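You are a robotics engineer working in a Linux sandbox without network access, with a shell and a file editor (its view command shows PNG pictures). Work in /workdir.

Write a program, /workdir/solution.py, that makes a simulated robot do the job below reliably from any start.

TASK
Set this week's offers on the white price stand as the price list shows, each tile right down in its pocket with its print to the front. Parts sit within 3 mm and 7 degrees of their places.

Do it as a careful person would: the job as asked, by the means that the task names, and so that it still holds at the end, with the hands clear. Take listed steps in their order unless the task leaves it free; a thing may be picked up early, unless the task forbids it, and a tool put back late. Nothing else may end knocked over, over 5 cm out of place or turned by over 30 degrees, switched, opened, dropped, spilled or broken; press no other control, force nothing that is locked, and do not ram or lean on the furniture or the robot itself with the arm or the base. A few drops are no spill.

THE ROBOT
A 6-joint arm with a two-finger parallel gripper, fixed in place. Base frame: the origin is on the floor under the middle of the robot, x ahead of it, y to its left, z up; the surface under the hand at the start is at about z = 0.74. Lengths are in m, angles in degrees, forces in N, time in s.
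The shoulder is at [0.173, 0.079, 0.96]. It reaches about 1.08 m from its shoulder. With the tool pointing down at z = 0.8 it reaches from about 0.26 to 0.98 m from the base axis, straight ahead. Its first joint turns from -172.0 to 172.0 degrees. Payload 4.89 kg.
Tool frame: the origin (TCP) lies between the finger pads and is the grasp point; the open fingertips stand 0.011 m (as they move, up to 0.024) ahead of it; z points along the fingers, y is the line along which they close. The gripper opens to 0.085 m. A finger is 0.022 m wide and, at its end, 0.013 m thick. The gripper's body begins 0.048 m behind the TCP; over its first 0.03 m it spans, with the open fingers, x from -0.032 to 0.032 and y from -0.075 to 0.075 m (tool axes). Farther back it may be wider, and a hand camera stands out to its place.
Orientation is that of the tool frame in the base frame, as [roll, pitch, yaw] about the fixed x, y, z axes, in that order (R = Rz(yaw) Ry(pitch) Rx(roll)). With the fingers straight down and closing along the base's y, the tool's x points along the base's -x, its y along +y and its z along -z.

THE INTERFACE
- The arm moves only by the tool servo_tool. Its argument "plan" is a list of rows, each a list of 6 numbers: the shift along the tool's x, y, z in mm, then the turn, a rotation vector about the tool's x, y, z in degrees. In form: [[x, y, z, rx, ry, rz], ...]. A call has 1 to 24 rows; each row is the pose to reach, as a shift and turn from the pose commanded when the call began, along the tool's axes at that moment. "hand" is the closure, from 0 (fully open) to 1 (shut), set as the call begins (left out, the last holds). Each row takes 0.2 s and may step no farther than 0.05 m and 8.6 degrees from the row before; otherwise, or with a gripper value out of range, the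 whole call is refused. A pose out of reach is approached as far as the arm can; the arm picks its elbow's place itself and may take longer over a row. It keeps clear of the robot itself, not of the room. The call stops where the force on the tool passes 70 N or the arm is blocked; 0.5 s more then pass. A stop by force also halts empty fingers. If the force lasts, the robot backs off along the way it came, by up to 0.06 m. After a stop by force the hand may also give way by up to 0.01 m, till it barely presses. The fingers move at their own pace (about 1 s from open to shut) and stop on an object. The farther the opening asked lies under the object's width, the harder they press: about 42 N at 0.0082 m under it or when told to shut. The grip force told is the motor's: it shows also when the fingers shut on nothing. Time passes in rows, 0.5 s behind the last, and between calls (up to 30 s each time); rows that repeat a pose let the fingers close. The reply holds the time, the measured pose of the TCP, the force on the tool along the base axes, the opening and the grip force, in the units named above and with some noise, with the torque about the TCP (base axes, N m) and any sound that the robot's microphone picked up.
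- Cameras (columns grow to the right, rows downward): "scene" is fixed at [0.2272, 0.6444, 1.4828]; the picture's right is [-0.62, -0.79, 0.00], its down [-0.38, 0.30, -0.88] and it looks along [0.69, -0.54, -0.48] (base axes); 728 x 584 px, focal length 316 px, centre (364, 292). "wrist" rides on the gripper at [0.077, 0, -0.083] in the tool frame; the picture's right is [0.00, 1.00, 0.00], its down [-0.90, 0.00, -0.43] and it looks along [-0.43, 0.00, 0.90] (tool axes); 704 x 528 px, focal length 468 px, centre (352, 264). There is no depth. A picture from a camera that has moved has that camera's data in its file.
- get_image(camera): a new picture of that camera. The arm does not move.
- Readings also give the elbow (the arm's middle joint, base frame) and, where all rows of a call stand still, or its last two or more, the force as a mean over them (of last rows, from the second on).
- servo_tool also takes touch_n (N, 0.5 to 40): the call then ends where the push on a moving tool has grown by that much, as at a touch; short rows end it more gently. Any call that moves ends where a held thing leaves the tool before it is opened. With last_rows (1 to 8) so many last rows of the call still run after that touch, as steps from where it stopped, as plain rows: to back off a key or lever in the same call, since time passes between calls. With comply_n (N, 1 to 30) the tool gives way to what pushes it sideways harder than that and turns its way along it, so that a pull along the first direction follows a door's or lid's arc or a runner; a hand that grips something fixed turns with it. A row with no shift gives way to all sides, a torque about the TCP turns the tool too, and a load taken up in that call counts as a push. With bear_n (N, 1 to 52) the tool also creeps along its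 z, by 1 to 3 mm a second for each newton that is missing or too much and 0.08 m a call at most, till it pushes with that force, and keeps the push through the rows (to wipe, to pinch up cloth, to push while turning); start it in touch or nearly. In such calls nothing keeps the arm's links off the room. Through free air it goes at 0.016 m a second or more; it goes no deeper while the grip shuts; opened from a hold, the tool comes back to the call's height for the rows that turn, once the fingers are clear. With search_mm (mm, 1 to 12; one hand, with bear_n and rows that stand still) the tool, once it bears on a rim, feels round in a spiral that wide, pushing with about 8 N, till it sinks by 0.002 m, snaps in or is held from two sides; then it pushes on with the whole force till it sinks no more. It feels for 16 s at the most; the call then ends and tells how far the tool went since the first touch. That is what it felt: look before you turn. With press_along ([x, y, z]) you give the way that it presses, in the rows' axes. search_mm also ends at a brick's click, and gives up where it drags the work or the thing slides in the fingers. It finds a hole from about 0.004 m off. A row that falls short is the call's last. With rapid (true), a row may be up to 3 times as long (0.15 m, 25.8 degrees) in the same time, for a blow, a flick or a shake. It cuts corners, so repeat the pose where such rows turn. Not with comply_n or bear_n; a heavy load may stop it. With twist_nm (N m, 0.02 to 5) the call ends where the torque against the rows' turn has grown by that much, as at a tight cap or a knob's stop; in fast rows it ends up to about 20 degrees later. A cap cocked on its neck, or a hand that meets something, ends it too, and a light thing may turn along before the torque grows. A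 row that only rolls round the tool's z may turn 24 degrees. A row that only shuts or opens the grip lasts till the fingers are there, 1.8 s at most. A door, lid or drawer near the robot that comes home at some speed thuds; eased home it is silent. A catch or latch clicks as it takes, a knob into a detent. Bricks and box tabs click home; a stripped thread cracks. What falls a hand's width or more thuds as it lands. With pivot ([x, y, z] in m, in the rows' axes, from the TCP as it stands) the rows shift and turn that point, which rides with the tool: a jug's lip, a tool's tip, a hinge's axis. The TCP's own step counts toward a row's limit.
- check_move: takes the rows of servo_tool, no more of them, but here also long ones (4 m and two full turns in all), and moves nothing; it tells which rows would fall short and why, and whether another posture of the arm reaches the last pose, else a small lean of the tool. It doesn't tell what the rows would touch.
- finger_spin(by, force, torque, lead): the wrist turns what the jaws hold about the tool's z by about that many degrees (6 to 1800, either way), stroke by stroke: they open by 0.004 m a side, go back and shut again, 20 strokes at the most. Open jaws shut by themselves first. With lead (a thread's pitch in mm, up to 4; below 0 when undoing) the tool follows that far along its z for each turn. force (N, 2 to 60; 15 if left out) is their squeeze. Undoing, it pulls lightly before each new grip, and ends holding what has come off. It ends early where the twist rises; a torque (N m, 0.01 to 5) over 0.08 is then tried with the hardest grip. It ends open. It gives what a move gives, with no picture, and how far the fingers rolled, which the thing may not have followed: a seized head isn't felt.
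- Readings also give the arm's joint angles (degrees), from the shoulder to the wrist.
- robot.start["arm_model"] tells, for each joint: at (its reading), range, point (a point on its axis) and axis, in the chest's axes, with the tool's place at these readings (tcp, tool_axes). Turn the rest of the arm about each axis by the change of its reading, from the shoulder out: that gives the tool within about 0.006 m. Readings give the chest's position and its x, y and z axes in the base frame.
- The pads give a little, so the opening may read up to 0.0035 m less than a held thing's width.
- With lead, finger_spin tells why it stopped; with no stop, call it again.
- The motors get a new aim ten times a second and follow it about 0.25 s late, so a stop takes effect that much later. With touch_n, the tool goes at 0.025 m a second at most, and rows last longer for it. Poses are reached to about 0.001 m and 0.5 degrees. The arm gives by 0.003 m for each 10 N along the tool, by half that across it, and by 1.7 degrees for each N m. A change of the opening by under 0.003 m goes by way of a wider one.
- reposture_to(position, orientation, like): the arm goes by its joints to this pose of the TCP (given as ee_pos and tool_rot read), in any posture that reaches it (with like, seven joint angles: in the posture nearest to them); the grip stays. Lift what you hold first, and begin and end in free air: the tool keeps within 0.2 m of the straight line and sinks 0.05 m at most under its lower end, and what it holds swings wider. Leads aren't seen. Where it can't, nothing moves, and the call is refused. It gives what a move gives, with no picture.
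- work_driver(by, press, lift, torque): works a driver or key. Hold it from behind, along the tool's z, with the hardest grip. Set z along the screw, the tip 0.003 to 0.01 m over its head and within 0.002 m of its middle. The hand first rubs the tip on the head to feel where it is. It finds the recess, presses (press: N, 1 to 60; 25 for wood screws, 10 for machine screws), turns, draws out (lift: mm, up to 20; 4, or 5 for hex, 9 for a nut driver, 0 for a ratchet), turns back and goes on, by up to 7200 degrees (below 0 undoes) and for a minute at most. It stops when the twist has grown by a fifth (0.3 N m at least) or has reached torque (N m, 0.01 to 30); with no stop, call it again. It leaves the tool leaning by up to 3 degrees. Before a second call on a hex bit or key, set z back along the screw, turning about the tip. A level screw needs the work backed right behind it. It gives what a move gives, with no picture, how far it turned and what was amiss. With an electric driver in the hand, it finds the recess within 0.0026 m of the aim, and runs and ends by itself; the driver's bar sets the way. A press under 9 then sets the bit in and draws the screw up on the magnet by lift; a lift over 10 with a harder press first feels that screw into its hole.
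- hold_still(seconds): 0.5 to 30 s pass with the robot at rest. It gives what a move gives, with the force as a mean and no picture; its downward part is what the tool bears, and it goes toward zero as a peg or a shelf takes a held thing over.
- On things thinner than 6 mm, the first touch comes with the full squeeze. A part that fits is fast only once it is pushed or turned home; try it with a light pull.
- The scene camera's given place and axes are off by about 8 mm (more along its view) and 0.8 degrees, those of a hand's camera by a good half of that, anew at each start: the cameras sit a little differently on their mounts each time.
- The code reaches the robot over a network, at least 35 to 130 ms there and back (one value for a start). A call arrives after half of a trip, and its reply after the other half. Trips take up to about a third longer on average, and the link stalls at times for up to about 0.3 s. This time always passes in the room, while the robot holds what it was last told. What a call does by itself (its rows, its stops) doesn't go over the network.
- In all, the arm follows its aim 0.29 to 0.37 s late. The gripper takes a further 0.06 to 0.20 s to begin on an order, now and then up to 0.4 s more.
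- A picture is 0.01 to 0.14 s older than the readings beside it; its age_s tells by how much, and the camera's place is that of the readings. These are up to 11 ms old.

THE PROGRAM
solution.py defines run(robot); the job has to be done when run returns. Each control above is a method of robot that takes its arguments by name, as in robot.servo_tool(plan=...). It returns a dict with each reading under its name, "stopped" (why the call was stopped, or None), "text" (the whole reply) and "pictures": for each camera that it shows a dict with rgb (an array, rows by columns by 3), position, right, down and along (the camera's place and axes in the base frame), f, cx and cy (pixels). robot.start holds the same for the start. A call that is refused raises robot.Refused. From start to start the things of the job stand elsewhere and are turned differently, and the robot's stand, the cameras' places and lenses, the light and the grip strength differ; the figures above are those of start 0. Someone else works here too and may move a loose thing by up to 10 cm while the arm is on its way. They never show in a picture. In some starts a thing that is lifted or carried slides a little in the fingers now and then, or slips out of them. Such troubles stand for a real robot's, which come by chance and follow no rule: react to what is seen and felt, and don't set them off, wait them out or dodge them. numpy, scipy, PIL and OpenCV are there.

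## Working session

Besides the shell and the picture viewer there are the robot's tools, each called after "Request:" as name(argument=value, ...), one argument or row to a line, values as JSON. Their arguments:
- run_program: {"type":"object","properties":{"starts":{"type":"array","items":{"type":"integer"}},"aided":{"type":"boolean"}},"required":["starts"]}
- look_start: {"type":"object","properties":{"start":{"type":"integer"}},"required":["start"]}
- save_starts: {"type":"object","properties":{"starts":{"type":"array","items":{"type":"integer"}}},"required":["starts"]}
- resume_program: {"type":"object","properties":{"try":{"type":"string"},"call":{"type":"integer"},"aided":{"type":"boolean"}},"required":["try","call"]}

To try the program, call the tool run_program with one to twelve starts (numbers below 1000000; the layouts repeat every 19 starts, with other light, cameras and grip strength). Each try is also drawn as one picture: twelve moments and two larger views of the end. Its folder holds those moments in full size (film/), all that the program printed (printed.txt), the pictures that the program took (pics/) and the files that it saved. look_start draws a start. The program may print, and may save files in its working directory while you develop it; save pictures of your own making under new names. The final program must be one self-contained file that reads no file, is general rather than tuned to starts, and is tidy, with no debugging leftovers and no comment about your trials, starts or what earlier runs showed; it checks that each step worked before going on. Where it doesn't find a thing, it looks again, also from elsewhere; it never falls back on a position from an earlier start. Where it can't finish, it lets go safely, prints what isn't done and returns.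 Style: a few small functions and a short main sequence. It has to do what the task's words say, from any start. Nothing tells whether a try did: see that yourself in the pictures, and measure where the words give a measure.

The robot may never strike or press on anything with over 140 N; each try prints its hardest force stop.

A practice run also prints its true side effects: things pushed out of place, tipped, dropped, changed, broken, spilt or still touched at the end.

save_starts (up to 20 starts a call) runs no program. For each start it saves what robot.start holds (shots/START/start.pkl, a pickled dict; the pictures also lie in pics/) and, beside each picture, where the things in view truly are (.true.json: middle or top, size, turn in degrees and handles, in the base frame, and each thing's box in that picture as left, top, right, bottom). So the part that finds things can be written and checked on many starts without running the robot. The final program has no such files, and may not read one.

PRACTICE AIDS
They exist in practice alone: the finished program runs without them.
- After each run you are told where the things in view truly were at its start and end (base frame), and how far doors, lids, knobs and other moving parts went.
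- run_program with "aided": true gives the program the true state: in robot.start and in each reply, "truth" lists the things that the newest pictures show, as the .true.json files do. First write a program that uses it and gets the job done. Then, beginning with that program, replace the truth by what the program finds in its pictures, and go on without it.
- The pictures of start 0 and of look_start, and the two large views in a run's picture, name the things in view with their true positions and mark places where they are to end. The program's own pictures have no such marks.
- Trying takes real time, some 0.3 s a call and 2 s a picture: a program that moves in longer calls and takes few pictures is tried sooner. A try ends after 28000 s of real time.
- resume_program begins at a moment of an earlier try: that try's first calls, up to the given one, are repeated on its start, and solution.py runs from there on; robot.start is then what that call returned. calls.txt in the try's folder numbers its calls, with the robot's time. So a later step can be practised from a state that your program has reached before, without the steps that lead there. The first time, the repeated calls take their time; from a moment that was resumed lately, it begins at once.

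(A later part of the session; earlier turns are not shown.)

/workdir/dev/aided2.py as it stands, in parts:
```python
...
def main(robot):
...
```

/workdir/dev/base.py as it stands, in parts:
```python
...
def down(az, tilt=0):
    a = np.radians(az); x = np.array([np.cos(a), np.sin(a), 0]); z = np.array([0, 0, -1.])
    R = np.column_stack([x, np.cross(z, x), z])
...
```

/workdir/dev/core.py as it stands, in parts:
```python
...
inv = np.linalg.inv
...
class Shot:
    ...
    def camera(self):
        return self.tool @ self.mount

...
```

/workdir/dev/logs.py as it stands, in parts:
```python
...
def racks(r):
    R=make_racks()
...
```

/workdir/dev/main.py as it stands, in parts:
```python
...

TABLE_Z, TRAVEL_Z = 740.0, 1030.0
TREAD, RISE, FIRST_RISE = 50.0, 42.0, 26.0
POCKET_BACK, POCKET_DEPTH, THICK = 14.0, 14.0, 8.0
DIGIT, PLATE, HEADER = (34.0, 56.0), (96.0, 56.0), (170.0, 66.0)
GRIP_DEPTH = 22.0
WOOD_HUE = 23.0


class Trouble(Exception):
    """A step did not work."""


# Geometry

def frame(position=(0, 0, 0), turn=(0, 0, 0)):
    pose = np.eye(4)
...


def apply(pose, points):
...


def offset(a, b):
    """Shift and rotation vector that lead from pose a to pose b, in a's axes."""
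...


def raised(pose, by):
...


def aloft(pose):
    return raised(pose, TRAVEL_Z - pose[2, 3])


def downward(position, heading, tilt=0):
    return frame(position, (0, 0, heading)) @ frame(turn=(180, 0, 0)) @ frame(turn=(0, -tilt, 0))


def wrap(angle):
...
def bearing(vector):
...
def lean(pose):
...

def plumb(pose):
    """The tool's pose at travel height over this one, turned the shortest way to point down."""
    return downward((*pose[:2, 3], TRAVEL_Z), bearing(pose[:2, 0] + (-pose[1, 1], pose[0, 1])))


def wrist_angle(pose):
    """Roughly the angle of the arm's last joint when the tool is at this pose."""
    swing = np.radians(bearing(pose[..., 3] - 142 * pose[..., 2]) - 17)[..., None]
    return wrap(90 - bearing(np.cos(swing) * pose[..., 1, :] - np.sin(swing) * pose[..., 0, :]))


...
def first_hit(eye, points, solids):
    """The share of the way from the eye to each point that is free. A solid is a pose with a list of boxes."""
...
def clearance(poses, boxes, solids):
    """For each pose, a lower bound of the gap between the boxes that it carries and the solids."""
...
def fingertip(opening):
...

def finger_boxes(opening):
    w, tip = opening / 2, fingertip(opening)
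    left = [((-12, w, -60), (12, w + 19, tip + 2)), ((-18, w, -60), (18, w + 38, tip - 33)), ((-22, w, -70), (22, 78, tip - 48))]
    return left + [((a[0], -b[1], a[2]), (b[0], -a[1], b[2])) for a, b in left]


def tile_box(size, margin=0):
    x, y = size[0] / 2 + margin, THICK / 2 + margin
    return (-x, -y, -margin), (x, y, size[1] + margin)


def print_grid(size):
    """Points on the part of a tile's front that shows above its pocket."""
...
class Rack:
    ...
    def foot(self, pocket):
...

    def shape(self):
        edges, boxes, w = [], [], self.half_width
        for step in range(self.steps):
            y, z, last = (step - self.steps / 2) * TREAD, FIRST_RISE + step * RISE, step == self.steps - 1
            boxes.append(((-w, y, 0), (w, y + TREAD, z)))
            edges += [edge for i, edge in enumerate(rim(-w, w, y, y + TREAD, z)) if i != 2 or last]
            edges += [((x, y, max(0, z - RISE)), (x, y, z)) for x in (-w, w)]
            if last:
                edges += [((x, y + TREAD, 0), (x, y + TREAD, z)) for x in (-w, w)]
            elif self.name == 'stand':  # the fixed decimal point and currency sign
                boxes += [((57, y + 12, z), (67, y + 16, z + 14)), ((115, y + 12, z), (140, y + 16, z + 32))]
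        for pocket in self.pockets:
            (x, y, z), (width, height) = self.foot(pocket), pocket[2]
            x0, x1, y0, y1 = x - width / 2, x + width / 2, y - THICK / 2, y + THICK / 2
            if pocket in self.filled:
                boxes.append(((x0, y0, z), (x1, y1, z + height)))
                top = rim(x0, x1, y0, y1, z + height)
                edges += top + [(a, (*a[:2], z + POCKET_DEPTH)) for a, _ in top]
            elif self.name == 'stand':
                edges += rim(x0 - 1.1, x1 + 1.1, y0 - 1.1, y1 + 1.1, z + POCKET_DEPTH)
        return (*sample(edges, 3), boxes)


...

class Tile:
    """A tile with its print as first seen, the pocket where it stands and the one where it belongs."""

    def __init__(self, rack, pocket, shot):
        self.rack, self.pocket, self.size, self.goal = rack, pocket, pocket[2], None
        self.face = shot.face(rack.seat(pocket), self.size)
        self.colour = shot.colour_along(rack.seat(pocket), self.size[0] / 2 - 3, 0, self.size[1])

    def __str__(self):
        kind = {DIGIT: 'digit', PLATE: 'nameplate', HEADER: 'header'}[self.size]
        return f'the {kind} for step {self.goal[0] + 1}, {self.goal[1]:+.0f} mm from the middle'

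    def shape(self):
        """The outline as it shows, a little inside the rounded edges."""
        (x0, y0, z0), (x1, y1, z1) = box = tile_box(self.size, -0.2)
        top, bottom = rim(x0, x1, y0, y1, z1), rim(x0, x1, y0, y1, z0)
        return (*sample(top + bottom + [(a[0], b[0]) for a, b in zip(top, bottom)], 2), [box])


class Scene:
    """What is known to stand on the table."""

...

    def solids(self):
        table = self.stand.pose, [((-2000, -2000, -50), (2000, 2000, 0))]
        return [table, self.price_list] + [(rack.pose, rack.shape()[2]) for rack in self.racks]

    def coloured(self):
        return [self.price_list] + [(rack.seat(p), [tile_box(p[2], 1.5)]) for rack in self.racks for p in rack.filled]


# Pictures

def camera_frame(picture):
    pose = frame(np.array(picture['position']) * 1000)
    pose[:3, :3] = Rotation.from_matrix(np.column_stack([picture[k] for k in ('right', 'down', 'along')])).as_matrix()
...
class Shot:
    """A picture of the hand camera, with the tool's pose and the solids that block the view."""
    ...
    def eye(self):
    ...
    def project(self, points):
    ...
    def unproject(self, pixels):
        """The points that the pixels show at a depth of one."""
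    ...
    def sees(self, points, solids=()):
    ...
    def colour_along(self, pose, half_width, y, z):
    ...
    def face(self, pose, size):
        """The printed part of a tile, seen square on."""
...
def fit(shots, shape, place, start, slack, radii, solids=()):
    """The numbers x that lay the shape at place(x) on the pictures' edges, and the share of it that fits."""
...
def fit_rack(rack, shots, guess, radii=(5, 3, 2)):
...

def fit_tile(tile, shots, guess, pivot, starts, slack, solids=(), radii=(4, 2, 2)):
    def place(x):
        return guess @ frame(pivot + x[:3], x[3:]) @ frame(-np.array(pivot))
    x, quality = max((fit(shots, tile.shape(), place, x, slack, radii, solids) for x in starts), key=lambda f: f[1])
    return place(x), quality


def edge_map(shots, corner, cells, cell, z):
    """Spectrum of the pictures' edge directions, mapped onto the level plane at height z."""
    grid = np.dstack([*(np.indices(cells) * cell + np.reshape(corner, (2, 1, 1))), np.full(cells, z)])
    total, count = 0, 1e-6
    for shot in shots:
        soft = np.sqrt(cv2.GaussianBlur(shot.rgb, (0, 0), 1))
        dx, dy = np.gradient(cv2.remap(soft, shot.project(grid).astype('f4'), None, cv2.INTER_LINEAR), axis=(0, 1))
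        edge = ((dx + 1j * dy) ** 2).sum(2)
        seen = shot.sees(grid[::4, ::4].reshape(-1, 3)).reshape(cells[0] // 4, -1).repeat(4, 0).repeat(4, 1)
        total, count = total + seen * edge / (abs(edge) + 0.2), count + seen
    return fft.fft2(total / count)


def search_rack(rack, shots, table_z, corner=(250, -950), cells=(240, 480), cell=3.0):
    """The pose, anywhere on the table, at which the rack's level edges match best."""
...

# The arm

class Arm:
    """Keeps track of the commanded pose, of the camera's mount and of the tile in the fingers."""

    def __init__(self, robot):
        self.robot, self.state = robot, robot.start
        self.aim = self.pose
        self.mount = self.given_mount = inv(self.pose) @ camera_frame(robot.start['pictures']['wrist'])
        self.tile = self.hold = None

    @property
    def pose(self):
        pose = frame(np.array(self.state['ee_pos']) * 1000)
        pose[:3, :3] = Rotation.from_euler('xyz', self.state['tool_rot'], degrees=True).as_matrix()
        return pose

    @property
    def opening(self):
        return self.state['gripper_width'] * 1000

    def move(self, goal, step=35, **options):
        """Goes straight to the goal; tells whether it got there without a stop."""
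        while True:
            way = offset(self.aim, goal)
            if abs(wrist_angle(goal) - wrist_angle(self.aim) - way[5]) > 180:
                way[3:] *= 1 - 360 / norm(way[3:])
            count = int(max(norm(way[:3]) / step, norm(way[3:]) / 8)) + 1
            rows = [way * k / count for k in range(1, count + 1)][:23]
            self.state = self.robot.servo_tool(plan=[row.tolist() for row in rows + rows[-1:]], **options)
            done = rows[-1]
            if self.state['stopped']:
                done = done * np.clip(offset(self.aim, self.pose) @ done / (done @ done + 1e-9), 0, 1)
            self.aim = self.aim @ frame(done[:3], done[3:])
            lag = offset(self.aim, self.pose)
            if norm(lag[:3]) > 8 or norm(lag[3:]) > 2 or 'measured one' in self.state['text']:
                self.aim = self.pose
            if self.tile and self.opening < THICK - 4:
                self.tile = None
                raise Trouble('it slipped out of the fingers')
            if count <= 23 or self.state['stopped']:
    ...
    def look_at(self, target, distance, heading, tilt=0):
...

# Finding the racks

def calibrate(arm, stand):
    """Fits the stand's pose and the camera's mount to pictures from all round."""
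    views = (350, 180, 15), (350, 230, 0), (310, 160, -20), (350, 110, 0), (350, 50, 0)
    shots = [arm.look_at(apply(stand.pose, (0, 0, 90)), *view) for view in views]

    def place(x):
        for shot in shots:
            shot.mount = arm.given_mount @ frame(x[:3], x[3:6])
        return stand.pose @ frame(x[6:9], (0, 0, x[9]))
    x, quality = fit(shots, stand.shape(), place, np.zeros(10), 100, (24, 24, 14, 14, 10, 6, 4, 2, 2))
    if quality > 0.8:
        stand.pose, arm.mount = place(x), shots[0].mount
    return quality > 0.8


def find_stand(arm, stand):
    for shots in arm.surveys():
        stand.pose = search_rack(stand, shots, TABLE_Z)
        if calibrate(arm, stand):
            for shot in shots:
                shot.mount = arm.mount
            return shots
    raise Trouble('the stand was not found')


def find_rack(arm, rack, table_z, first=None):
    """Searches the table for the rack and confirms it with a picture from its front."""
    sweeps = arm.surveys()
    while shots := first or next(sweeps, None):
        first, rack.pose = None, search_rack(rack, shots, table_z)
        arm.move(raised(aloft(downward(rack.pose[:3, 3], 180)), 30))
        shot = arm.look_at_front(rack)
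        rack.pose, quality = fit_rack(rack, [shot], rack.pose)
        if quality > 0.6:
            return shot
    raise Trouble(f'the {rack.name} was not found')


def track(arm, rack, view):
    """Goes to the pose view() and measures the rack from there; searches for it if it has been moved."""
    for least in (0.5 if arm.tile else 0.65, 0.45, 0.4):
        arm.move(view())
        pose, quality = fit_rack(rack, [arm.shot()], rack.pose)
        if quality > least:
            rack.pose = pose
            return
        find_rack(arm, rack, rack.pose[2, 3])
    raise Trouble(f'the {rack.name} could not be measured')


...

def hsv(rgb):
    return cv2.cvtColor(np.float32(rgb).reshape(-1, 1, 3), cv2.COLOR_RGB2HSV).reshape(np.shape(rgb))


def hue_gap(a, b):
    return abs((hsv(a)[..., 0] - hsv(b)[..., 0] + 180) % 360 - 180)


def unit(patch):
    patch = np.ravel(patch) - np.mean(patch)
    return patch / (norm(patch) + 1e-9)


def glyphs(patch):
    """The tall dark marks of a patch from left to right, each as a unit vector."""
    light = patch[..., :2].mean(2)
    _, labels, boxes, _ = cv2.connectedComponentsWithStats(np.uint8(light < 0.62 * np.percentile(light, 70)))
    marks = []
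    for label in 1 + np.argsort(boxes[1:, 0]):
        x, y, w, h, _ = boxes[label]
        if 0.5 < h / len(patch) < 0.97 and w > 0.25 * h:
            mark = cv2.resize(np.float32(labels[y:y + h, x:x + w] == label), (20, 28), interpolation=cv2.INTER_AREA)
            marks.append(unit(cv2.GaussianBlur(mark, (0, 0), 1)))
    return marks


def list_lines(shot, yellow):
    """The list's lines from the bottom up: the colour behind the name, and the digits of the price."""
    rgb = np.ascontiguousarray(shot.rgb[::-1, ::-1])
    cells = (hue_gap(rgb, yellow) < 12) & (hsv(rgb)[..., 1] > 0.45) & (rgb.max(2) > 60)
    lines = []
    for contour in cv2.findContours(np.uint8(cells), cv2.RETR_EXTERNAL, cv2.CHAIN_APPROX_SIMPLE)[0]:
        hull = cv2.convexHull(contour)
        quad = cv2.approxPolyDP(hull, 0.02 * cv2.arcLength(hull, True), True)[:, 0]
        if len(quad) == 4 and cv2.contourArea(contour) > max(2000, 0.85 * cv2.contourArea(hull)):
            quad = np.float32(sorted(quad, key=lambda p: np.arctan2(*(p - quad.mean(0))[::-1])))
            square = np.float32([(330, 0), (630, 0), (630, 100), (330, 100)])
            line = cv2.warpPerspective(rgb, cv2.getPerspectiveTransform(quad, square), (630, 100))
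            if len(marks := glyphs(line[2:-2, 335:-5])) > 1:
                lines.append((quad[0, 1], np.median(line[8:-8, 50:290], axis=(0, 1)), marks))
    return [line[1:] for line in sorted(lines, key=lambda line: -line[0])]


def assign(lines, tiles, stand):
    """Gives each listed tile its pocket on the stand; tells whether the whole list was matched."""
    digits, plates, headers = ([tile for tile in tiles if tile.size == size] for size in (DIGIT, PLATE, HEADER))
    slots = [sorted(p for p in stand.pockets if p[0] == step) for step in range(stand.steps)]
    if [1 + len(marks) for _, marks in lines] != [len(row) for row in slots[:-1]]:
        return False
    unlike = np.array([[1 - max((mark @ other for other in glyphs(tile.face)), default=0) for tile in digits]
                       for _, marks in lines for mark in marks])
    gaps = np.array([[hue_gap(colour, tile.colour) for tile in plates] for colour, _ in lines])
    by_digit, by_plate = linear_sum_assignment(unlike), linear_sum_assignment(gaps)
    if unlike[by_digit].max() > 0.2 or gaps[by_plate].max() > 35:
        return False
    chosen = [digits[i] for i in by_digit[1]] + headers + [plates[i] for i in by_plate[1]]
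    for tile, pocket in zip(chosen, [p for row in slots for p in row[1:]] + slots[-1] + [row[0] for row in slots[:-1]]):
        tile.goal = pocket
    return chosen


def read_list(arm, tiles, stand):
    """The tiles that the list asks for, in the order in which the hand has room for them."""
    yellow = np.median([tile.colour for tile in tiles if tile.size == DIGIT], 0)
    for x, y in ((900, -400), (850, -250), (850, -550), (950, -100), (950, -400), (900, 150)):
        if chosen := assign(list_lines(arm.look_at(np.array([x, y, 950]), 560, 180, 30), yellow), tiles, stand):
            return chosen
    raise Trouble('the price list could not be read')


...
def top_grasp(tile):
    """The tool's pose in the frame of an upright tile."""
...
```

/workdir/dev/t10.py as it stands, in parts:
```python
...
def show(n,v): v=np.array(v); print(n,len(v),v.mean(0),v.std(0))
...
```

```bash
cd /workdir/dev; python3 - <<'EOF'
s=open('main.py').read()
def rep(a,b,c=1):
    global s
    assert s.count(a)>=1,a
    s=s.replace(a,b,c)
def cut(a,b,new=''):
    global s
    i=s.index(a);j=s.index(b,i) if b else len(s)
    s=s[:i]+new+s[j:]

rep("TABLE_Z, TRAVEL_Z = 740.0, 1030.0","TABLE_Z, CLEAR_Z = 740.0, 965.0")
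cut('def aloft(','def downward(')
cut('def plumb(','def wrist_angle(','''def plumb(pose):
    """The tool's pose turned the shortest way to point down."""
    return downward(pose[:3, 3], bearing(pose[:2, 0] + (-pose[1, 1], pose[0, 1])))


''')
cut('def finger_boxes(','def tile_box(','''def mirrored(boxes):
    return boxes + [((a[0], -b[1], a[2]), (b[0], -a[1], b[2])) for a, b in boxes]


def finger_boxes(opening):
    """What the fingers hide from the hand camera."""
    w, tip = opening / 2, fingertip(opening)
    return mirrored([((-12, w, -60), (12, w + 19, tip + 2)), ((-18, w, -60), (18, w + 38, tip - 33)),
                     ((-22, w, -70), (22, 78, tip - 48))])


def hand_boxes(width):
    """The room that the hand needs to take a thing of this width: the fingers, then palm, body, camera and wrist."""
    w, tip = width / 2 + 3, fingertip(width)
    return mirrored([((-11, w, -200), (11, w + 13, tip)), ((-18, w, -200), (18, w + 38, tip - 29.5))]) + [
        ((-20, -w, -200), (20, w, tip - 40)), ((-38, -w - 42, -200), (38, w + 42, -48)),
        ((0, -45, -200), (105, 45, -62)), ((-65, -65, -330), (65, 65, -150))]


''')
cut('class Tile:','    def shape(self):\n        """The outline','''class Tile:
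    """A tile with its print as first seen, the pocket where it belongs, and where it is: in a pocket or near a spot."""

    def __init__(self, rack, pocket, shot):
        self.size, self.goal, self.rack, self.pocket, self.spot = pocket[2], None, rack, pocket, None
        self.face = shot.face(rack.seat(pocket), self.size)
        self.colour = shot.colour_along(rack.seat(pocket), self.size[0] / 2 - 3, 0, self.size[1])

    def __str__(self):
        kind = {DIGIT: 'digit', PLATE: 'nameplate', HEADER: 'header'}[self.size]
        return f'the {kind} for step {self.goal[0] + 1}, {self.goal[1]:+.0f} mm from the middle'

    def enter(self, rack, pocket):
        self.rack, self.pocket = rack, pocket
        rack.filled.add(pocket)

    def leave(self):
        self.rack.filled.discard(self.pocket)
        self.rack, self.pocket, self.spot = None, None, self.rack.seat(self.pocket)[:3, 3]

''')
cut('    def solids(self):','# Pictures','''    def solids(self):
        table = self.stand.pose, [((-2000, -2000, -50), (2000, 2000, 0))]
        return [table, self.price_list] + [(rack.pose, rack.shape()[2]) for rack in self.racks]

    def coloured(self):
        return [self.price_list] + [(rack.seat(p), [tile_box(p[2], 1.5)]) for rack in self.racks for p in rack.filled]

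    def vacant(self, size):
        return [(rack, p) for rack in self.racks for p in rack.pockets if p[2] == size and p not in rack.filled]


''')
cut('def fit_tile(','def edge_map(','''def fit_tile(tile, shots, guess, solids, radius):
    middle = frame((0, 0, tile.size[1] / 2))

    def place(x):
        return guess @ middle @ frame(x[:3], x[3:]) @ inv(middle)
    x, quality = fit(shots, tile.shape(), place, np.random.normal(0, radius / 4 - 1, 6), 1e4, (radius, 4, 2, 2), solids)
    return place(x), quality


def unit(patch):
    patch = np.ravel(patch) - np.mean(patch)
    return patch / (norm(patch) + 1e-9)


def likeness(tile, pose, shot, solids=()):
    """How well the picture shows the tile's print at this pose, from -1 to 1."""
    points = apply(pose, print_grid(tile.size)[::3, ::3].reshape(-1, 3))
    seen = shot.sees(points, [(pose, [tile_box(tile.size)]), *solids])
    a, b = (cv2.GaussianBlur(face[..., 1], (0, 0), 2.5)[::3, ::3].ravel() for face in (tile.face, shot.face(pose, tile.size)))
    return unit(a[seen]) @ unit(b[seen]) if seen.mean() > 0.4 else 0


''')
cut('# The arm','# Finding the racks','''# The arm

class Arm:
    """Keeps track of the commanded pose, of the camera's mount and of the tile in the fingers."""

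    def __init__(self, robot):
        self.robot, self.state = robot, robot.start
        self.aim = self.pose
        self.mount = self.given_mount = inv(self.pose) @ camera_frame(robot.start['pictures']['wrist'])
        self.tile = self.hold = self.width = None

    @property
    def pose(self):
        pose = frame(np.array(self.state['ee_pos']) * 1000)
        pose[:3, :3] = Rotation.from_euler('xyz', self.state['tool_rot'], degrees=True).as_matrix()
        return pose

    @property
    def opening(self):
        return self.state['gripper_width'] * 1000

    def aloft(self, pose):
        """The pose at a height where the hand and the held tile clear the racks."""
        reach = norm(apply(self.hold, self.tile.shape()[0]), axis=1).max() if self.tile else 0
        return raised(pose, CLEAR_Z + max(65, reach) - pose[2, 3])

    def way_to(self, goal):
        """The shift and turn to the goal, the long way round where the wrist would meet its stop."""
        way = offset(self.aim, goal)
        if abs(wrist_angle(goal) - wrist_angle(self.aim) - way[5]) > 180:
            way[3:] *= 1 - 360 / norm(way[3:])
        return way

    def reaches(self, goal):
        reply = self.robot.check_move(plan=np.outer(np.arange(1, 7) / 6, self.way_to(goal)).tolist())
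        return reply

    def move(self, goal, step=35, **options):
        """Goes straight to the goal; tells whether it got there without a stop."""
        while True:
            way = self.way_to(goal)
            count = int(max(norm(way[:3]) / step, norm(way[3:]) / 8)) + 1
            rows = [way * k / count for k in range(1, count + 1)][:23]
            self.state = self.robot.servo_tool(plan=[row.tolist() for row in rows + rows[-1:]], **options)
            done = rows[-1]
            if self.state['stopped']:
                done = done * np.clip(offset(self.aim, self.pose) @ done / (done @ done + 1e-9), 0, 1)
            self.aim = self.aim @ frame(done[:3], done[3:])
            lag = offset(self.aim, self.pose)
            if norm(lag[:3]) > 8 or norm(lag[3:]) > 2 or 'measured one' in self.state['text']:
                self.aim = self.pose
            if self.tile and self.opening < self.width - 4:
                self.tile.spot, self.tile = self.pose[:3, 3], None
                raise Trouble('it is not in the fingers')
            if count <= 23 or self.state['stopped']:
                return not self.state['stopped']

    def ease(self, goal):
        """Comes down slowly on the goal, taking the arm's steady offset out of the commanded pose."""
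        for height, step in ((6, 5), (0, 2.5)):
            if not self.move(raised(goal, height), step=step, touch_n=4):
                raise Trouble('something was in the way')
            self.aim[:3, 3] += 0.4 * (self.pose - self.aim)[:3, 3]

    def rise(self):
        """Goes straight up to travel height and points the tool down."""
        self.move(self.aloft(self.aim))
        if lean(self.aim) > 2:
            self.move(plumb(self.aim))

    def grip(self, opening):
        self.state = self.robot.servo_tool(plan=[[0] * 6] * 2, hand=1 - opening / 85)

    def view(self, target, distance, heading, tilt=0):
        """The pose at which the camera looks at the target."""
        pose = downward((0, 0, 0), heading, tilt)
        pose[:3, 3] = target - apply(pose @ self.mount, (0, 0, distance))
        return pose

    def look(self, view):
        self.move(view)
        picture = self.robot.get_image(camera='wrist')['pictures']['wrist']
        tool = camera_frame(picture) @ inv(self.given_mount)
        blinds = [(tool, finger_boxes(self.opening))]
        if self.tile:
            width, height = self.tile.size
            blinds.append((tool @ self.hold, [((-width / 2 - 2, -6, -10), (width / 2 + 2, 6, height + 2))]))
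        return Shot(picture, tool, self.mount, blinds)

    def look_at_front(self, rack):
        middle = apply(rack.pose, (0, 0, 20 * rack.steps + 20))
        return self.look(self.view(middle, 260 + 25 * rack.steps, bearing(rack.pose[:, 0]) - 90, 20))

    def surveys(self):
        """Sweeps of pictures over the table, each from other places."""
        for x, shift, z in ((530, 0, 1135), (450, 130, 1180), (580, -130, 1180)):
            stops = sorted((-550, -220, 110), reverse=bool(self.aim[1, 3] > -220))
            yield [self.look(downward((x, y + shift, z), 180, -10)) for y in stops]


''')
rep("shots = [arm.look_at(apply(stand.pose, (0, 0, 90)), *view) for view in views]","shots = [arm.look(arm.view(apply(stand.pose, (0, 0, 90)), *view)) for view in views]")
rep("""        stand.pose, arm.mount = place(x), shots[0].mount
    return quality > 0.8
""","""        stand.pose, arm.mount = place(x), shots[0].mount
        scene.white = shots[0].colour_along(stand.pose, 120, 85, FIRST_RISE + 3 * RISE)
    return quality > 0.8
""")
rep('''def calibrate(arm, stand):
    """Fits the stand's pose and the camera's mount to pictures from all round."""
    views = (350''','''def calibrate(arm, scene):
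    """Fits the stand's pose and the camera's mount to pictures from all round."""
    stand, views = scene.stand, ((350''')
rep("(350, 110, 0), (350, 50, 0)\n","(350, 110, 0), (350, 50, 0))\n")
cut('def find_stand(','def find_rack(','''def find_stand(arm, scene):
    """Searches the table for the stand; gives the pictures in which it was found."""
    for shots in arm.surveys():
        scene.stand.pose = search_rack(scene.stand, shots, TABLE_Z)
        if calibrate(arm, scene):
            for shot in shots:
                shot.mount = arm.mount
            return shots
    raise Trouble('the stand was not found')


''')
rep("arm.move(raised(aloft(downward(rack.pose[:3, 3], 180)), 30))","arm.move(raised(arm.aloft(downward(rack.pose[:3, 3], 180)), 30))")
cut('def track(','def hsv(','''def track(arm, rack, pocket):
    """Goes over a pocket and measures its rack from there; searches for the rack if it has been moved."""
    for least in (0.5 if arm.tile else 0.65, 0.45, 0.4):
        shot = arm.look(arm.aloft(rack.seat(pocket) @ top_grasp(pocket[2])))
        pose, quality = fit_rack(rack, [shot], rack.pose)
        if quality > least:
            rack.pose = pose
            return rack.seat(pocket)
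        find_rack(arm, rack, rack.pose[2, 3])
    raise Trouble(f'the {rack.name} could not be measured')


def find_tiles(arm, scene):
    """Finds the stand and the two holders; gives the tiles that stand in these."""
    shots, tiles = find_stand(arm, scene), []
    for rack in scene.holders:
        shot = find_rack(arm, rack, scene.stand.pose[2, 3], shots)
        tiles += [Tile(rack, pocket, shot) for pocket in rack.pockets]
    return tiles


# Reading the list

''')
rep("    return abs((hsv(a)[..., 0] - hsv(b)[..., 0] + 180) % 360 - 180)","    return abs(wrap(hsv(a)[..., 0] - hsv(b)[..., 0]))")
i=s.rindex('def unit(');j=s.index('def glyphs(');s=s[:i]+s[j:]
rep('''the colour behind the name, and the digits of the price."""''','''the colour behind the name, the price's digits, its cell's corners."""''')
rep('''                lines.append((quad[0, 1], np.median(line[8:-8, 50:290], axis=(0, 1)), marks))
    return [line[1:] for line in sorted(lines, key=lambda line: -line[0])]''','''                lines.append((np.median(line[8:-8, 50:290], axis=(0, 1)), marks, np.array(rgb.shape[1::-1]) - 1 - quad))
    return sorted(lines, key=lambda line: line[2][0, 1])''')
rep("for _, marks in lines] !=","for _, marks, _ in lines] !=")
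rep("for _, marks in lines for mark","for _, marks, _ in lines for mark")
rep("for colour, _ in lines]","for colour, _, _ in lines]")
rep('''tells whether the whole list was matched."""''','''gives these tiles, or none if the list doesn't match."""''')
rep('''    if [1 + len(marks) for _, marks, _ in lines] != [len(row) for row in slots[:-1]]:
        return False''','''    if [1 + len(marks) for _, marks, _ in lines] != [len(row) for row in slots[:-1]]:
        return []''')
rep('''gaps[by_plate].max() > 35:
        return False''','''gaps[by_plate].max() > 35:
        return []''')
cut('def read_list(',None,'''def board_solid(shot, corners, table_z):
    """The room that the list's board takes, from the lower corners of its lowest price cell."""
    rays = shot.unproject(corners) - shot.eye
    right, left = shot.eye + rays * (table_z + 95.5 - shot.eye[2]) / rays[:, 2:]
    return frame(left, (0, 0, bearing(right - left))) @ frame(turn=(-35.6, 0, 0)), [((-225, -15, -120), (210, 40, 310))]


def read_list(arm, tiles, scene):
    """The tiles that the list asks for, in the order in which the hand has room for them."""
    yellow = np.median([tile.colour for tile in tiles if tile.size == DIGIT], 0)
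    for x, y in ((900, -400), (850, -250), (850, -550), (950, -100), (950, -400), (900, 150)):
        shot = arm.look(arm.view((x, y, 950), 560, 180, 30))
        lines = list_lines(shot, yellow)
        if chosen := assign(lines, tiles, scene.stand):
            scene.price_list = board_solid(shot, lines[0][2][2:], scene.stand.pose[2, 3])
            return chosen
    raise Trouble('the price list could not be read')


# Moving a tile

def take(arm, tile, pose, grasp, width):
    """Grasps the tile that is at pose, with the tool at grasp in the tile's frame, and lifts it."""
    goal = pose @ grasp
    arm.ease(goal @ frame((0, 0, -30)))
    if not arm.move(goal, step=3, touch_n=3) and norm(offset(arm.pose, goal)[:3]) > 3:
        raise Trouble('the fingers met something on the way down')
    arm.grip(0)
    x, _, z = offset(arm.pose, goal)[:3]
    arm.tile, arm.width, arm.hold = tile, width, frame((x, 0, z)) @ inv(grasp)
    if arm.opening > width + 2:
        release(arm)
        raise Trouble('the fingers did not close on it squarely')
    arm.move(raised(goal, POCKET_DEPTH + 6), step=7)
    arm.rise()


def release(arm):
    """Opens the fingers a little if they hold a tile, and draws them back."""
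    if arm.tile:
        arm.tile.spot, arm.tile = arm.pose[:3, 3], None
        arm.grip(arm.width + 5)
    arm.move(arm.aim @ frame((0, 0, -30)), step=5)
    arm.rise()


def let_go(arm):
    """Lowers a held tile until it rests on something, and takes the hand away."""
    try:
        if arm.tile:
            arm.move(raised(arm.aim, TABLE_Z - arm.aim[2, 3]), step=4, touch_n=4)
    except Trouble as trouble:
        print(f'While setting a tile down: {trouble}.')
    release(arm)


def pick(arm, tile):
    rack, pocket = tile.rack, tile.pocket
    crowded = any(p[0] == pocket[0] + 1 and abs(p[1] - pocket[1]) < p[2][0] / 2 + 40 for p in rack.filled)
    arm.grip(12.5 if crowded else 18)
    seat = track(arm, rack, pocket)
    tile.leave()
    take(arm, tile, seat, top_grasp(tile.size), THICK)


def feel_in(arm, seat, stance):
    """Lowers the held tile to the floor of a pocket."""
    def at(x, y, z):
        return seat @ frame((x, y, z)) @ stance @ inv(arm.hold)

    def height():
        return offset(seat, arm.pose @ arm.hold @ inv(stance))[2]

    if lean(at(0, 0, 0)) > 2 or abs(offset(arm.aim, at(0, 0, 0))[5]) > 5:
        arm.move(arm.aloft(plumb(at(0, 0, 0))))
        arm.move(arm.aloft(at(0, -5, 0)))
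    for attempt, (x, y) in enumerate(SHIFTS):
        # Resting on the pocket's front lip levels the tile and shows how far it has slid in the fingers.
        arm.ease(at(0, -5, POCKET_DEPTH + (3 if attempt else 18)))
        if arm.move(at(0, -5, POCKET_DEPTH - 8), step=1.3, touch_n=12):
            raise Trouble('the pocket was not felt')
        arm.hold = inv(arm.pose) @ raised(arm.pose @ arm.hold, POCKET_DEPTH - height())
        arm.move(at(0, -5, POCKET_DEPTH + 8))
        arm.ease(at(x, y, POCKET_DEPTH + 2.5))
        arm.move(at(x, y, -3), step=1.3, touch_n=9)
        if height() < 2:
            return
        arm.move(at(x, y, POCKET_DEPTH + 8), step=7)
    raise Trouble('it did not go into the pocket')


def place(arm, rack, pocket, stance):
    tile = arm.tile
    feel_in(arm, track(arm, rack, pocket), stance)
    release(arm)
    if pocket == tile.goal and np.allclose(stance, frame()):
        tile.enter(rack, pocket)


# Finding a loose tile

def witness(shot, tile, scene):
    """A function that tells for points in space whether the picture shows the tile's colour there, or 0 if it can't."""
    colours = hsv((cv2.GaussianBlur(shot.rgb, (0, 0), 1)[::2, ::2] / scene.white) ** 2.2)
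    own = hsv((tile.colour / scene.white) ** 2.2)[0]
    match = abs(wrap(colours[..., 0] - own)) < min(18, abs(wrap(own - WOOD_HUE)) / 3)
    match &= (colours[..., 1] > 0.35) & (colours[..., 2] > 0.01)
    rays = shot.unproject(2 * np.argwhere(np.ones_like(match))[:, ::-1])
    free, others = (first_hit(shot.eye, rays, solids).reshape(match.shape)
                    for solids in (scene.solids() + shot.blinds, scene.coloured()))
    free[[0, -1]] = free[:, [0, -1]] = 0
    verdict = np.where(match, 0, -0.7)
    patches = np.uint8(ndimage.binary_opening(match & np.isinf(others), np.ones((2, 2))))
    for contour in cv2.findContours(patches, cv2.RETR_EXTERNAL, cv2.CHAIN_APPROX_SIMPLE)[0]:
        cv2.fillConvexPoly(verdict, cv2.convexHull(contour), 1)

    def vote(points):
        u, v = np.clip(np.rint(shot.project(points) / 2), 0, np.array(match.shape[::-1]) - 1).astype(int).T
        return (verdict[v, u] * (apply(inv(shot.tool @ shot.mount), points)[..., 2].T < free[v, u])).T
    return vote


def likeliest(tile, votes, spot):
    """The point round the spot at which the most pictures agree on the tile's colour, and how well they do."""
    grid = np.mgrid[-200:200:4, -200:200:4, 0:220:4].T + (spot[0], spot[1], TABLE_Z)
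    score = ndimage.gaussian_filter(np.maximum(sum(vote(grid) for vote in votes) - 1, 0), tile.size[0] / 20)
    score *= np.exp(-(norm((grid - spot)[..., :2], axis=-1) / 200) ** 2)
    return grid.reshape(-1, 3)[score.argmax()], score.max()


def pose_by_colour(tile, shots, votes, spot):
    """A pose near the spot at which the tile covers much of its colour in the pictures."""
    half = np.array([tile.size[0], THICK, tile.size[1]]) / 2
    lattice = np.mgrid[-1:1:14j, -1:1:2j, -1:1:14j].reshape(3, -1) * (half[:, None] - 0.5)

    def cost(x):
        turns = Rotation.from_rotvec(x[3:].T, degrees=True).as_matrix()
        points = (turns @ lattice).swapaxes(1, 2) + spot + x[:3].T[:, None]
        return -sum(vote(points).mean(1) * (abs((shot.eye - spot) @ turns) @ (1 / half)) for shot, vote in zip(shots, votes))
    bounds = [(-half.max() - 5, half.max() + 5)] * 3 + [(-120, 120)] * 3
    x = differential_evolution(cost, bounds, strategy='rand1bin', maxiter=150, popsize=12, mutation=(0.3, 0.7),
                               recombination=0.9, polish=False, vectorized=True, updating='deferred').x
    return frame(spot + x[:3], x[3:]) @ frame((0, 0, -half[2]))


def fit_loose(tile, shots, spot, scene):
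    """The pose round the spot that fits the pictures best, and the share of the tile's edges that it fits."""
    votes, solids = [witness(shot, tile, scene) for shot in shots], scene.solids()
    guesses = [rack.seat(pocket) @ frame(shift, (-tilt, 0, 0)) for rack, pocket in scene.vacant(tile.size)
               for shift, tilt in (((0, 0, 0), 0), ((0, -2.5, 12), 39), ((0, -2.5, 14), 47))
               if norm((rack.seat(pocket)[:3, 3] - spot)[:2]) < 70]
    point, score = likeliest(tile, votes, spot)
    if score > 0.2:
        guesses += [pose_by_colour(tile, shots, votes, point) for _ in range(4)]
    fits = [fit_tile(tile, shots, guess, solids, radius) for guess in guesses for radius in (4, 6, 8)]
    return max(fits, key=lambda f: f[1], default=(None, 0))


def look_round(arm, spot, scene):
    """Pictures of a spot from all sides where the hand has room."""
    views = np.array([arm.view((*spot[:2], np.clip(spot[2], 810, 900)), 350, bearing(spot) + heading, tilt)
                      for heading, tilt in ((28, 15), (98, 10), (163, -25), (163, 15), (228, 10), (298, 15))])
    return [arm.look(view) for view in views[clearance(views, hand_boxes(85), [scene.price_list]) > 30]]


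def locate(arm, tile, scene):
    """Looks for a loose tile, first where it was lost; gives its pose and whether its print could be seen."""
    arm.grip(85)
    for spot in [(*tile.spot[:2], 830)] + [(x, y, TABLE_Z) for x in (400, 650) for y in (-550, -250, 50)]:
        for _ in range(2):
            shots = look_round(arm, np.array(spot), scene)
            pose, quality = fit_loose(tile, shots, np.array(spot), scene)
            if quality < 0.3:
                break
            middle = frame((0, 0, tile.size[1] / 2))
            spot = (pose @ middle)[:3, 3]
            if quality > 0.7:
                flips = [pose @ middle @ frame(turn=turn) @ inv(middle) for turn in [(0, 0, 0), *np.eye(3) * 180]]
                scores = [max(likeness(tile, flip, shot, scene.solids()) for shot in shots) for flip in flips]
                tile.spot = spot
                return flips[np.argmax(scores)], max(scores) > 0.65
    raise Stuck('it was not found')


# Picking up a loose tile

def pinches(tile, axis, count=30000):
    """Random grasps that close along one of the tile's axes, as tool poses in its frame, with the area pinched."""
    low, high = np.array(tile_box(tile.size))
    tip, along = fingertip((high - low)[axis]), np.eye(3)[axis]
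    y, z = along * np.random.choice((-1, 1), (count, 1)), np.cross(along, np.random.normal(size=(count, 3)))
    z /= norm(z, axis=1, keepdims=True)
    on_tile = np.where(along, (low + high) / 2, np.random.uniform(low, high, (count, 3)))
    on_pad = np.random.uniform((-10, 0, tip - 12), (10, 0, tip), (count, 3))
    grasps = np.tile(frame(), (count, 1, 1))
    grasps[:, :3, :3] = np.dstack([np.cross(y, z), y, z])
    grasps[:, :3, 3] = on_tile - np.einsum('nij,nj->ni', grasps[:, :3, :3], on_pad)
    pad = (grasps @ np.mgrid[-10:11:2, :1, tip - 29:tip:2, 1:2].reshape(4, -1))[:, :3].swapaxes(1, 2)
    return grasps, 4 * ((pad > low) & (pad < high)).all(2).sum(1)


def comfort(poses, width, solids):
    """How well the hand fits at each pose, from 0 (not at all) to 1."""
    score = np.maximum(1 - (lean(poses) / 65) ** 2, 0) * (abs(wrist_angle(poses)) < 150)
    score[score > 0] *= np.clip((clearance(poses[score > 0], hand_boxes(width), solids) - 0.3) / 5, 0, 1)
    return score


def stops(tile, known, scene):
    """Where a loose tile can be put, each with a worth: its own pocket, or any way round in a wide pocket for a new grasp."""
    if known and tile.goal not in scene.stand.filled:
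        yield 1, (scene.stand, tile.goal, frame())
    for rack, pocket in scene.vacant(HEADER):
        for roll, facing in np.ndindex(4, 2):
            turn = frame(turn=(0, 0, 180 * facing)) @ frame(turn=(0, 90 * roll, 0)) @ frame((0, 0, -tile.size[1] / 2))
            yield 0.2 ** (1 + known * min(roll, 4 - roll)), (rack, pocket, raised(turn, tile.size[1 - roll % 2] / 2))


def plans(tile, pose, known, scene):
    """Ways to grasp a loose tile and put it into a pocket, the best first."""
    solids, found = scene.solids(), []
    for axis, width in enumerate((tile.size[0], THICK, tile.size[1])):
        if width > 75:
            continue
        grasps, area = pinches(tile, axis)
        lever = norm(grasps[:, :3, 3] - (0, 0, tile.size[1] / 2), axis=1)
        score = np.maximum(area - 24, 0) / (area + 200) * np.exp(-(lever / 70) ** 2) * comfort(pose @ grasps, width, solids)
        score[score > 0] *= clearance(grasps[score > 0], hand_boxes(width)[4:], [(frame(), [tile_box(tile.size)])]) > 1
        best = np.argsort(-score)[:2000]
        for worth, (rack, pocket, stance) in stops(tile, known, scene):
            total = worth * score[best] * comfort(rack.seat(pocket) @ stance @ grasps[best], width, solids)
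            found += [(total[i], grasps[best[i]], width, (rack, pocket, stance)) for i in np.argsort(-total)[:3] if total[i]]
    return [plan[1:] for plan in sorted(found, key=lambda plan: -plan[0])]


def recover(arm, tile, scene):
    """Finds a loose tile and brings it to its pocket, or one step nearer to that."""
    pose, known = locate(arm, tile, scene)
    arm.rise()
    for rack, pocket in scene.vacant(tile.size):
        if known and (abs(offset(rack.seat(pocket), pose)) < (2, 2, 1.5, 5, 3, 3)).all():
            return tile.enter(rack, pocket)
    for grasp, width, (rack, pocket, stance) in plans(tile, pose, known, scene):
        if arm.reaches(pose @ grasp) and arm.reaches(rack.seat(pocket) @ stance @ grasp):
            arm.grip(width + 6)
            start = arm.aloft(pose @ grasp @ frame((0, 0, -30)))
            arm.move(plumb(start))
            arm.move(start)
            take(arm, tile, pose, grasp, width)
            return place(arm, rack, pocket, stance)
    raise Stuck('the hand has no room to pick it up')


# The job

def set_tile(arm, tile, scene):
    """Brings a tile to its pocket from wherever it is."""
    for _ in range(12):
        if tile.pocket == tile.goal:
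            return
        try:
            if tile.rack:
                pick(arm, tile)
                place(arm, scene.stand, tile.goal, frame())
            else:
                recover(arm, tile, scene)
        except Trouble as trouble:
            print(f'Trouble with {tile}: {trouble}.')
            let_go(arm)
            if isinstance(trouble, Stuck):
                return


def inspect(arm, tiles, stand):
    """Looks at the stand from the front; gives the tiles that don't show their print in their place."""
    arm.grip(85)
    shot = arm.look_at_front(stand)
    pose, quality = fit_rack(stand, [shot], stand.pose)
    for tile in tiles:
        if tile.pocket == tile.goal and likeness(tile, pose @ frame(stand.foot(tile.goal)), shot) < 0.65:
            tile.leave()
    arm.rise()
    return [tile for tile in tiles if tile.pocket != tile.goal]


def run(robot):
    arm, scene = Arm(robot), Scene()
    try:
        arm.move(raised(arm.aim, 80))
        tiles = undone = read_list(arm, find_tiles(arm, scene), scene)
        for _ in range(3):
            for tile in undone:
                set_tile(arm, tile, scene)
            undone = inspect(arm, tiles, scene.stand)
            if not undone:
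                break
        for tile in undone:
            print(f'Not done: {tile} is not in its pocket.')
    except (Trouble, robot.Refused) as trouble:
        print(f'The offers are not set: {trouble}.')
        let_go(arm)
''')
rep('''    """A step did not work."""
''','''    """A step did not work."""


class Stuck(Trouble):
    """A step did not work, and trying it again at once would not help."""
''')
rep("WOOD_HUE = 23.0\n","SHIFTS = (0, 0), (-0.9, 0), (0, 0.8), (0.9, 0), (0, -0.8), (0, 1.6), (0, -1.6), (-1.8, 0), (1.8, 0)\nWOOD_HUE = 23.0\n")
rep('''def tile_box(''','''def top_grasp(size):
    """The tool's pose in the frame of an upright tile."""
    return downward((0, 0, size[1] - GRIP_DEPTH + fingertip(THICK)), 180)


def tile_box(''')
open('main.py','w').write(s)
EOF
python3 -c "import main"; wc -l main.py; python3 -m pyflakes main.py 2>&1 | head
```

```text
927 main.py
python3.13: No module named pyflakes
```

```bash
cd /workdir/dev; cat > wrap.py <<'EOF'


import pickle, time, traceback, random
OUT, LOG, SC, DROP = [], [], [], [0.0]
def say(*a):
    OUT.append(' '.join(str(np.round(x, 2)) if isinstance(x, (np.ndarray, float)) else str(x) for x in a))
_print = print
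def print(*a):
    say('PRINT', *a, 'call', SPY[0].n); _print(*a)
SPY = []
class Spy:
    def __init__(self, robot): self.r, self.start, self.Refused, self.n = robot, robot.start, robot.Refused, 0; SPY.append(self)
    def __getattr__(self, k):
        def call(**kw):
            self.n += 1
            r = getattr(self.r, k)(**kw)
            if k == 'get_image': self.last = r
            elif k == 'check_move': say('  check', {a: b for a, b in r.items() if a != 'pictures'})
            elif r.get('stopped') and 'as much as was asked' not in r['stopped']: say('  stop', self.n, r['stopped'][:90], np.array(r['force']))
            return r
        return call
_look = Arm.look
def look(self, view):
    s = _look(self, view); r = self.robot.last; p = dict(r['pictures']['wrist']); sc = SC[0]
    LOG.append(dict(picture=p, tool=s.tool, mount=s.mount, opening=self.opening, truth={t['name']: t for t in r.get('truth', [])}, hold=self.hold if self.tile else None, call=self.robot.n,
                    racks=[(k.pose, set(k.filled)) for k in sc.racks], white=sc.white, price_list=sc.price_list))
    return s
Arm.look = look
_Scene = Scene
def Scene():
    SC.append(_Scene()); return SC[0]
def traced(name, show):
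    f = globals()[name]
    def g(*a, **k):
        t0 = time.time(); r = f(*a, **k)
        t = show(a, r)
        if t is not None: say(' ', name, len(LOG) - 1, *t, f'({time.time() - t0:.0f}s)' if time.time() - t0 > 5 else '')
        return r
    globals()[name] = g
def nearest(p):
    T = {k: v for l in LOG[-6:] for k, v in l['truth'].items()}
    if not T: return ''
    n = min(T, key=lambda n: norm(np.array(T[n]['centre']) * 1000 - p)); return f"{n} {np.round(np.array(T[n]['centre']) * 1000 - p, 1)} tilt {T[n].get('tilt')}"
def _fl(a, r):
    LOG[-1]['loose'] = dict(n=len(a[1]), spot=a[2], pose=r[0], q=r[1], tile={k: getattr(a[0], k) for k in ('size', 'goal', 'face', 'colour')})
    return (a[2], 'q', float(r[1])) + (() if r[0] is None else (offset(a[3].stand.pose, r[0]), nearest(apply(r[0], (0, 0, a[0].size[1] / 2)))))
traced('fit_rack', lambda a, r: (a[0].name[:5], offset(a[2], r[0])[[0, 1, 5]], float(r[1])) if a[1][0].tool[2, 3] < 1125 else None)
traced('fit_loose', _fl)
traced('likeliest', lambda a, r: (r[0], float(r[1])))
traced('locate', lambda a, r: (offset(a[2].stand.pose, r[0]), r[1]))
traced('likeness', lambda a, r: (a[0].size[0], float(r)) if len(a) == 3 else None)
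traced('plans', lambda a, r: (len(r),) + ((r[0][1], 'lean', float(lean(a[1] @ r[0][0])), float(lean(r[0][2][0].seat(r[0][2][1]) @ r[0][2][2] @ r[0][0])), r[0][2][0].name, r[0][2][1], offset(frame(), r[0][2][2])) if r else ()))
traced('calibrate', lambda a, r: (r, offset(a[0].given_mount, a[0].mount)))
traced('board_solid', lambda a, r: (offset(frame(), r[0]), (lambda t: t and offset(r[0], frame(np.array(t['centre']) * 1000, (0, 0, t['yaw'])) @ frame((9, -86.5, -117.5), (-35.6, 0, 0))))(LOG[-1]['truth'].get('price list'))))
traced('search_rack', lambda a, r: (a[0].name, r[:3, 3]))
traced('take', lambda a, r: (a[1], 'opening', a[0].opening))
_move = Arm.move
FEEL, FUSE = [], [-1]
def move(self, goal, step=35, **o):
    if self.tile:
        FUSE[0] -= 1
        if FUSE[0] == 0:
            w, f = self.way_to(goal), random.random(); _move(self, self.aim @ frame(w[:3] * f, w[3:] * f), step, **o)
            t, self.tile = self.tile, None; say('DROP', t, self.pose[:3, 3])
            _move(self, self.aim @ frame(w[:3] * .1 * (1 - f)), step, hand=1 - (self.width + 4.5) / 85); _move(self, raised(self.aim, 25)); self.grip(0); self.tile = t
            return _move(self, self.aim)
    r = _move(self, goal, step, **o)
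    if FEEL and o.get('touch_n', 0) > 8:
        say('   ', 'LIP' if o['touch_n'] > 10 else 'PUSH', self.tile.size[0], r, offset(FEEL[0], self.pose @ self.hold @ inv(FEEL[1])), 'call', self.robot.n)
    return r
Arm.move = move
_take = take
def take(*a):
    FUSE[0] = random.choice((2, 3, 3, 4, 4, 4)) if random.random() < DROP[0] * (1 if np.allclose(a[3], top_grasp(a[1].size)) else .2) else -1
    return _take(*a)
_feel = feel_in
def feel_in(arm, seat, stance):
    FEEL[:] = [seat, stance]
    try: return _feel(arm, seat, stance)
    finally: FEEL[:] = []
_run = run
def run(robot):
    np.set_printoptions(suppress=True, linewidth=200)
    random.seed(int(robot.start['pictures']['wrist']['rgb'].sum()))
    try: _run(Spy(robot))
    finally:
        open('out.txt', 'w').write('\n'.join(OUT))
        for r in LOG: r['picture']['rgb'] = cv2.imencode('.png', r['picture']['rgb'])[1]
        pickle.dump(LOG, open('log.pkl', 'wb'))
EOF
cat > mk.sh <<'EOF'
#!/bin/sh
# usage: mk.sh [drop rate]
cd /workdir/dev; cat main.py wrap.py > ../solution.py; echo "DROP[0] = ${1:-0}" >> ../solution.py
EOF
chmod +x mk.sh; ./mk.sh 0.35
```

```text
(no output)
```

Request:
run_program(
  starts=[0,3],
  aided=true,
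)

```text
start 0: the program ran to its end; ended at 1382 s after 574 calls; force stops 0; side effects: none; picture: runs/021_start0/film.png
truly, at the start (base frame, m): price stand middle [0.628, -0.218, 0.816], turned -95.0 degrees; six cans nameplate middle [0.575, 0.134, 0.822], turned -87.0 degrees; number one tile middle [0.582, -0.515, 0.822], turned -104.0 degrees; number two tile middle [0.5, -0.633, 0.78], turned -104.0 degrees; number nine tile middle [0.593, -0.471, 0.822], turned -104.0 degrees; mint water nameplate middle [0.525, 0.131, 0.78], turned -87.0 degrees; number three tile middle [0.533, -0.502, 0.78], turned -104.0 degrees; number eight tile middle [0.57, -0.558, 0.822], turned -104.0 degrees; green tea nameplate middle [0.581, 0.024, 0.822], turned -87.0 degrees; number four tile middle [0.559, -0.602, 0.822], turned -104.0 degrees; number five tile middle [0.511, -0.59, 0.78], turned -104.0 degrees; offer header middle [0.628, 0.082, 0.869], turned -87.0 degrees; number seven tile middle [0.544, -0.459, 0.78], turned -104.0 degrees; number zero tile middle [0.522, -0.546, 0.78], turned -104.0 degrees; digit holder middle [0.557, -0.555, 0.774], turned -104.0 degrees; number six tile middle [0.548, -0.646, 0.822], turned -104.0 degrees
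truly, at the end (base frame, m): price stand middle [0.628, -0.218, 0.816], turned -95.0 degrees; six cans nameplate middle [0.55, -0.125, 0.78], turned -95.0 degrees; number one tile middle [0.543, -0.202, 0.78], turned -95.0 degrees; number two tile middle [0.539, -0.243, 0.78], turned -95.0 degrees; number nine tile middle [0.534, -0.3, 0.78], turned -95.0 degrees; mint water nameplate middle [0.6, -0.129, 0.822], turned -95.0 degrees; number three tile middle [0.588, -0.248, 0.822], turned -95.0 degrees; number eight tile middle [0.583, -0.305, 0.822], turned -95.0 degrees; green tea nameplate middle [0.65, -0.134, 0.864], turned -95.0 degrees; number four tile middle [0.638, -0.253, 0.864], turned -95.0 degrees; number five tile middle [0.591, -0.408, 0.744], turned -38.0 degrees; offer header middle [0.692, -0.224, 0.911], turned -95.0 degrees; jasmine tea nameplate middle [0.531, 0.021, 0.78], turned -87.0 degrees; number seven tile middle [0.544, -0.459, 0.78], turned -104.0 degrees; name holder middle [0.589, 0.08, 0.795], turned -87.0 degrees; number zero tile middle [0.522, -0.546, 0.78], turned -104.0 degrees
Trouble with the digit for step 1, -8 mm from the middle: it is not in the fingers.
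Trouble with the digit for step 1, +90 mm from the middle: it is not in the fingers.
Trouble with the digit for step 3, +34 mm from the middle: it is not in the fingers.
Trouble with the digit for step 3, +90 mm from the middle: it is not in the fingers.
Trouble with the digit for step 3, +90 mm from the middle: the hand has no room to pick it up.
Trouble with the nameplate for step 3, -86 mm from the middle: it is not in the fingers.
Trouble with the nameplate for step 3, -86 mm from the middle: it is not in the fingers.
Trouble with the nameplate for step 3, -86 mm from the middle: it is not in the fingers.
Trouble with the digit for step 3, +90 mm from the middle: the hand has no room to pick it up.
Trouble with the digit for step 3, +90 mm from the middle: the hand has no room to pick it up.
Not done: the digit for step 3, +90 mm from the middle is not in its pocket.

start 3: the program ran to its end; ended at 4494 s after 1779 calls; force stops 0; side effects: none; picture: runs/021_start3/film.png
truly, at the start (base frame, m): price stand middle [0.574, -0.275, 0.816], turned -93.0 degrees; six cans nameplate middle [0.573, 0.118, 0.822], turned -88.0 degrees; number one tile middle [0.484, -0.523, 0.822], turned -68.0 degrees; number two tile middle [0.488, -0.667, 0.78], turned -68.0 degrees; number nine tile middle [0.467, -0.481, 0.822], turned -68.0 degrees; mint water nameplate middle [0.523, 0.116, 0.78], turned -88.0 degrees; number three tile middle [0.438, -0.542, 0.78], turned -68.0 degrees; number eight tile middle [0.501, -0.565, 0.822], turned -68.0 degrees; green tea nameplate middle [0.577, 0.008, 0.822], turned -88.0 degrees; number four tile middle [0.518, -0.606, 0.822], turned -68.0 degrees; number five tile middle [0.471, -0.625, 0.78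], turned -68.0 degrees; offer header middle [0.625, 0.065, 0.869], turned -88.0 degrees; jasmine tea nameplate middle [0.527, 0.006, 0.78], turned -88.0 degrees; number seven tile middle [0.421, -0.5, 0.78], turned -68.0 degrees
truly, at the end (base frame, m): price stand middle [0.574, -0.275, 0.816], turned -93.0 degrees; six cans nameplate middle [0.493, -0.184, 0.78], turned -93.0 degrees; number one tile middle [0.489, -0.262, 0.78], turned -93.0 degrees; number two tile middle [0.486, -0.303, 0.78], turned -93.0 degrees; number nine tile middle [0.483, -0.359, 0.78], turned -93.0 degrees; mint water nameplate middle [0.544, -0.186, 0.822], turned -93.0 degrees; number three tile middle [0.536, -0.306, 0.822], turned -93.0 degrees; number eight tile middle [0.533, -0.362, 0.822], turned -93.0 degrees; green tea nameplate middle [0.593, -0.19, 0.864], turned -93.0 degrees; number four tile middle [0.586, -0.309, 0.864], turned -93.0 degrees; number five tile middle [0.583, -0.365, 0.864], turned -93.0 degrees; offer header middle [0.614, 0.331, 0.795], turned -92.0 degrees; number seven tile middle [0.421, -0.5, 0.78], turned -68.0 degrees; jasmine tea nameplate middle [0.527, 0.006, 0.78], turned -88.0 degrees; digit holder middle [0.488, -0.57, 0.774], turned -68.0 degrees; number zero tile middle [0.454, -0.583, 0.78], turned -68.0 degrees
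Trouble with the digit for step 1, -8 mm from the middle: it is not in the fingers.
Trouble with the digit for step 1, +90 mm from the middle: it is not in the fingers.
Trouble with the digit for step 2, +34 mm from the middle: it is not in the fingers.
Trouble with the digit for step 2, +34 mm from the middle: it is not in the fingers.
Trouble with the header for step 4, +0 mm from the middle: something was in the way.
Trouble with the header for step 4, +0 mm from the middle: it did not go into the pocket.
Trouble with the header for step 4, +0 mm from the middle: something was in the way.
Trouble with the header for step 4, +0 mm from the middle: something was in the way.
Trouble with the header for step 4, +0 mm from the middle: something was in the way.
Trouble with the header for step 4, +0 mm from the middle: something was in the way.
Trouble with the header for step 4, +0 mm from the middle: something was in the way.
Trouble with the header for step 4, +0 mm from the middle: it was not found.
Trouble with the header for step 4, +0 mm from the middle: it was not found.
Not done: the header for step 4, +0 mm from the middle is not in its pocket.
```

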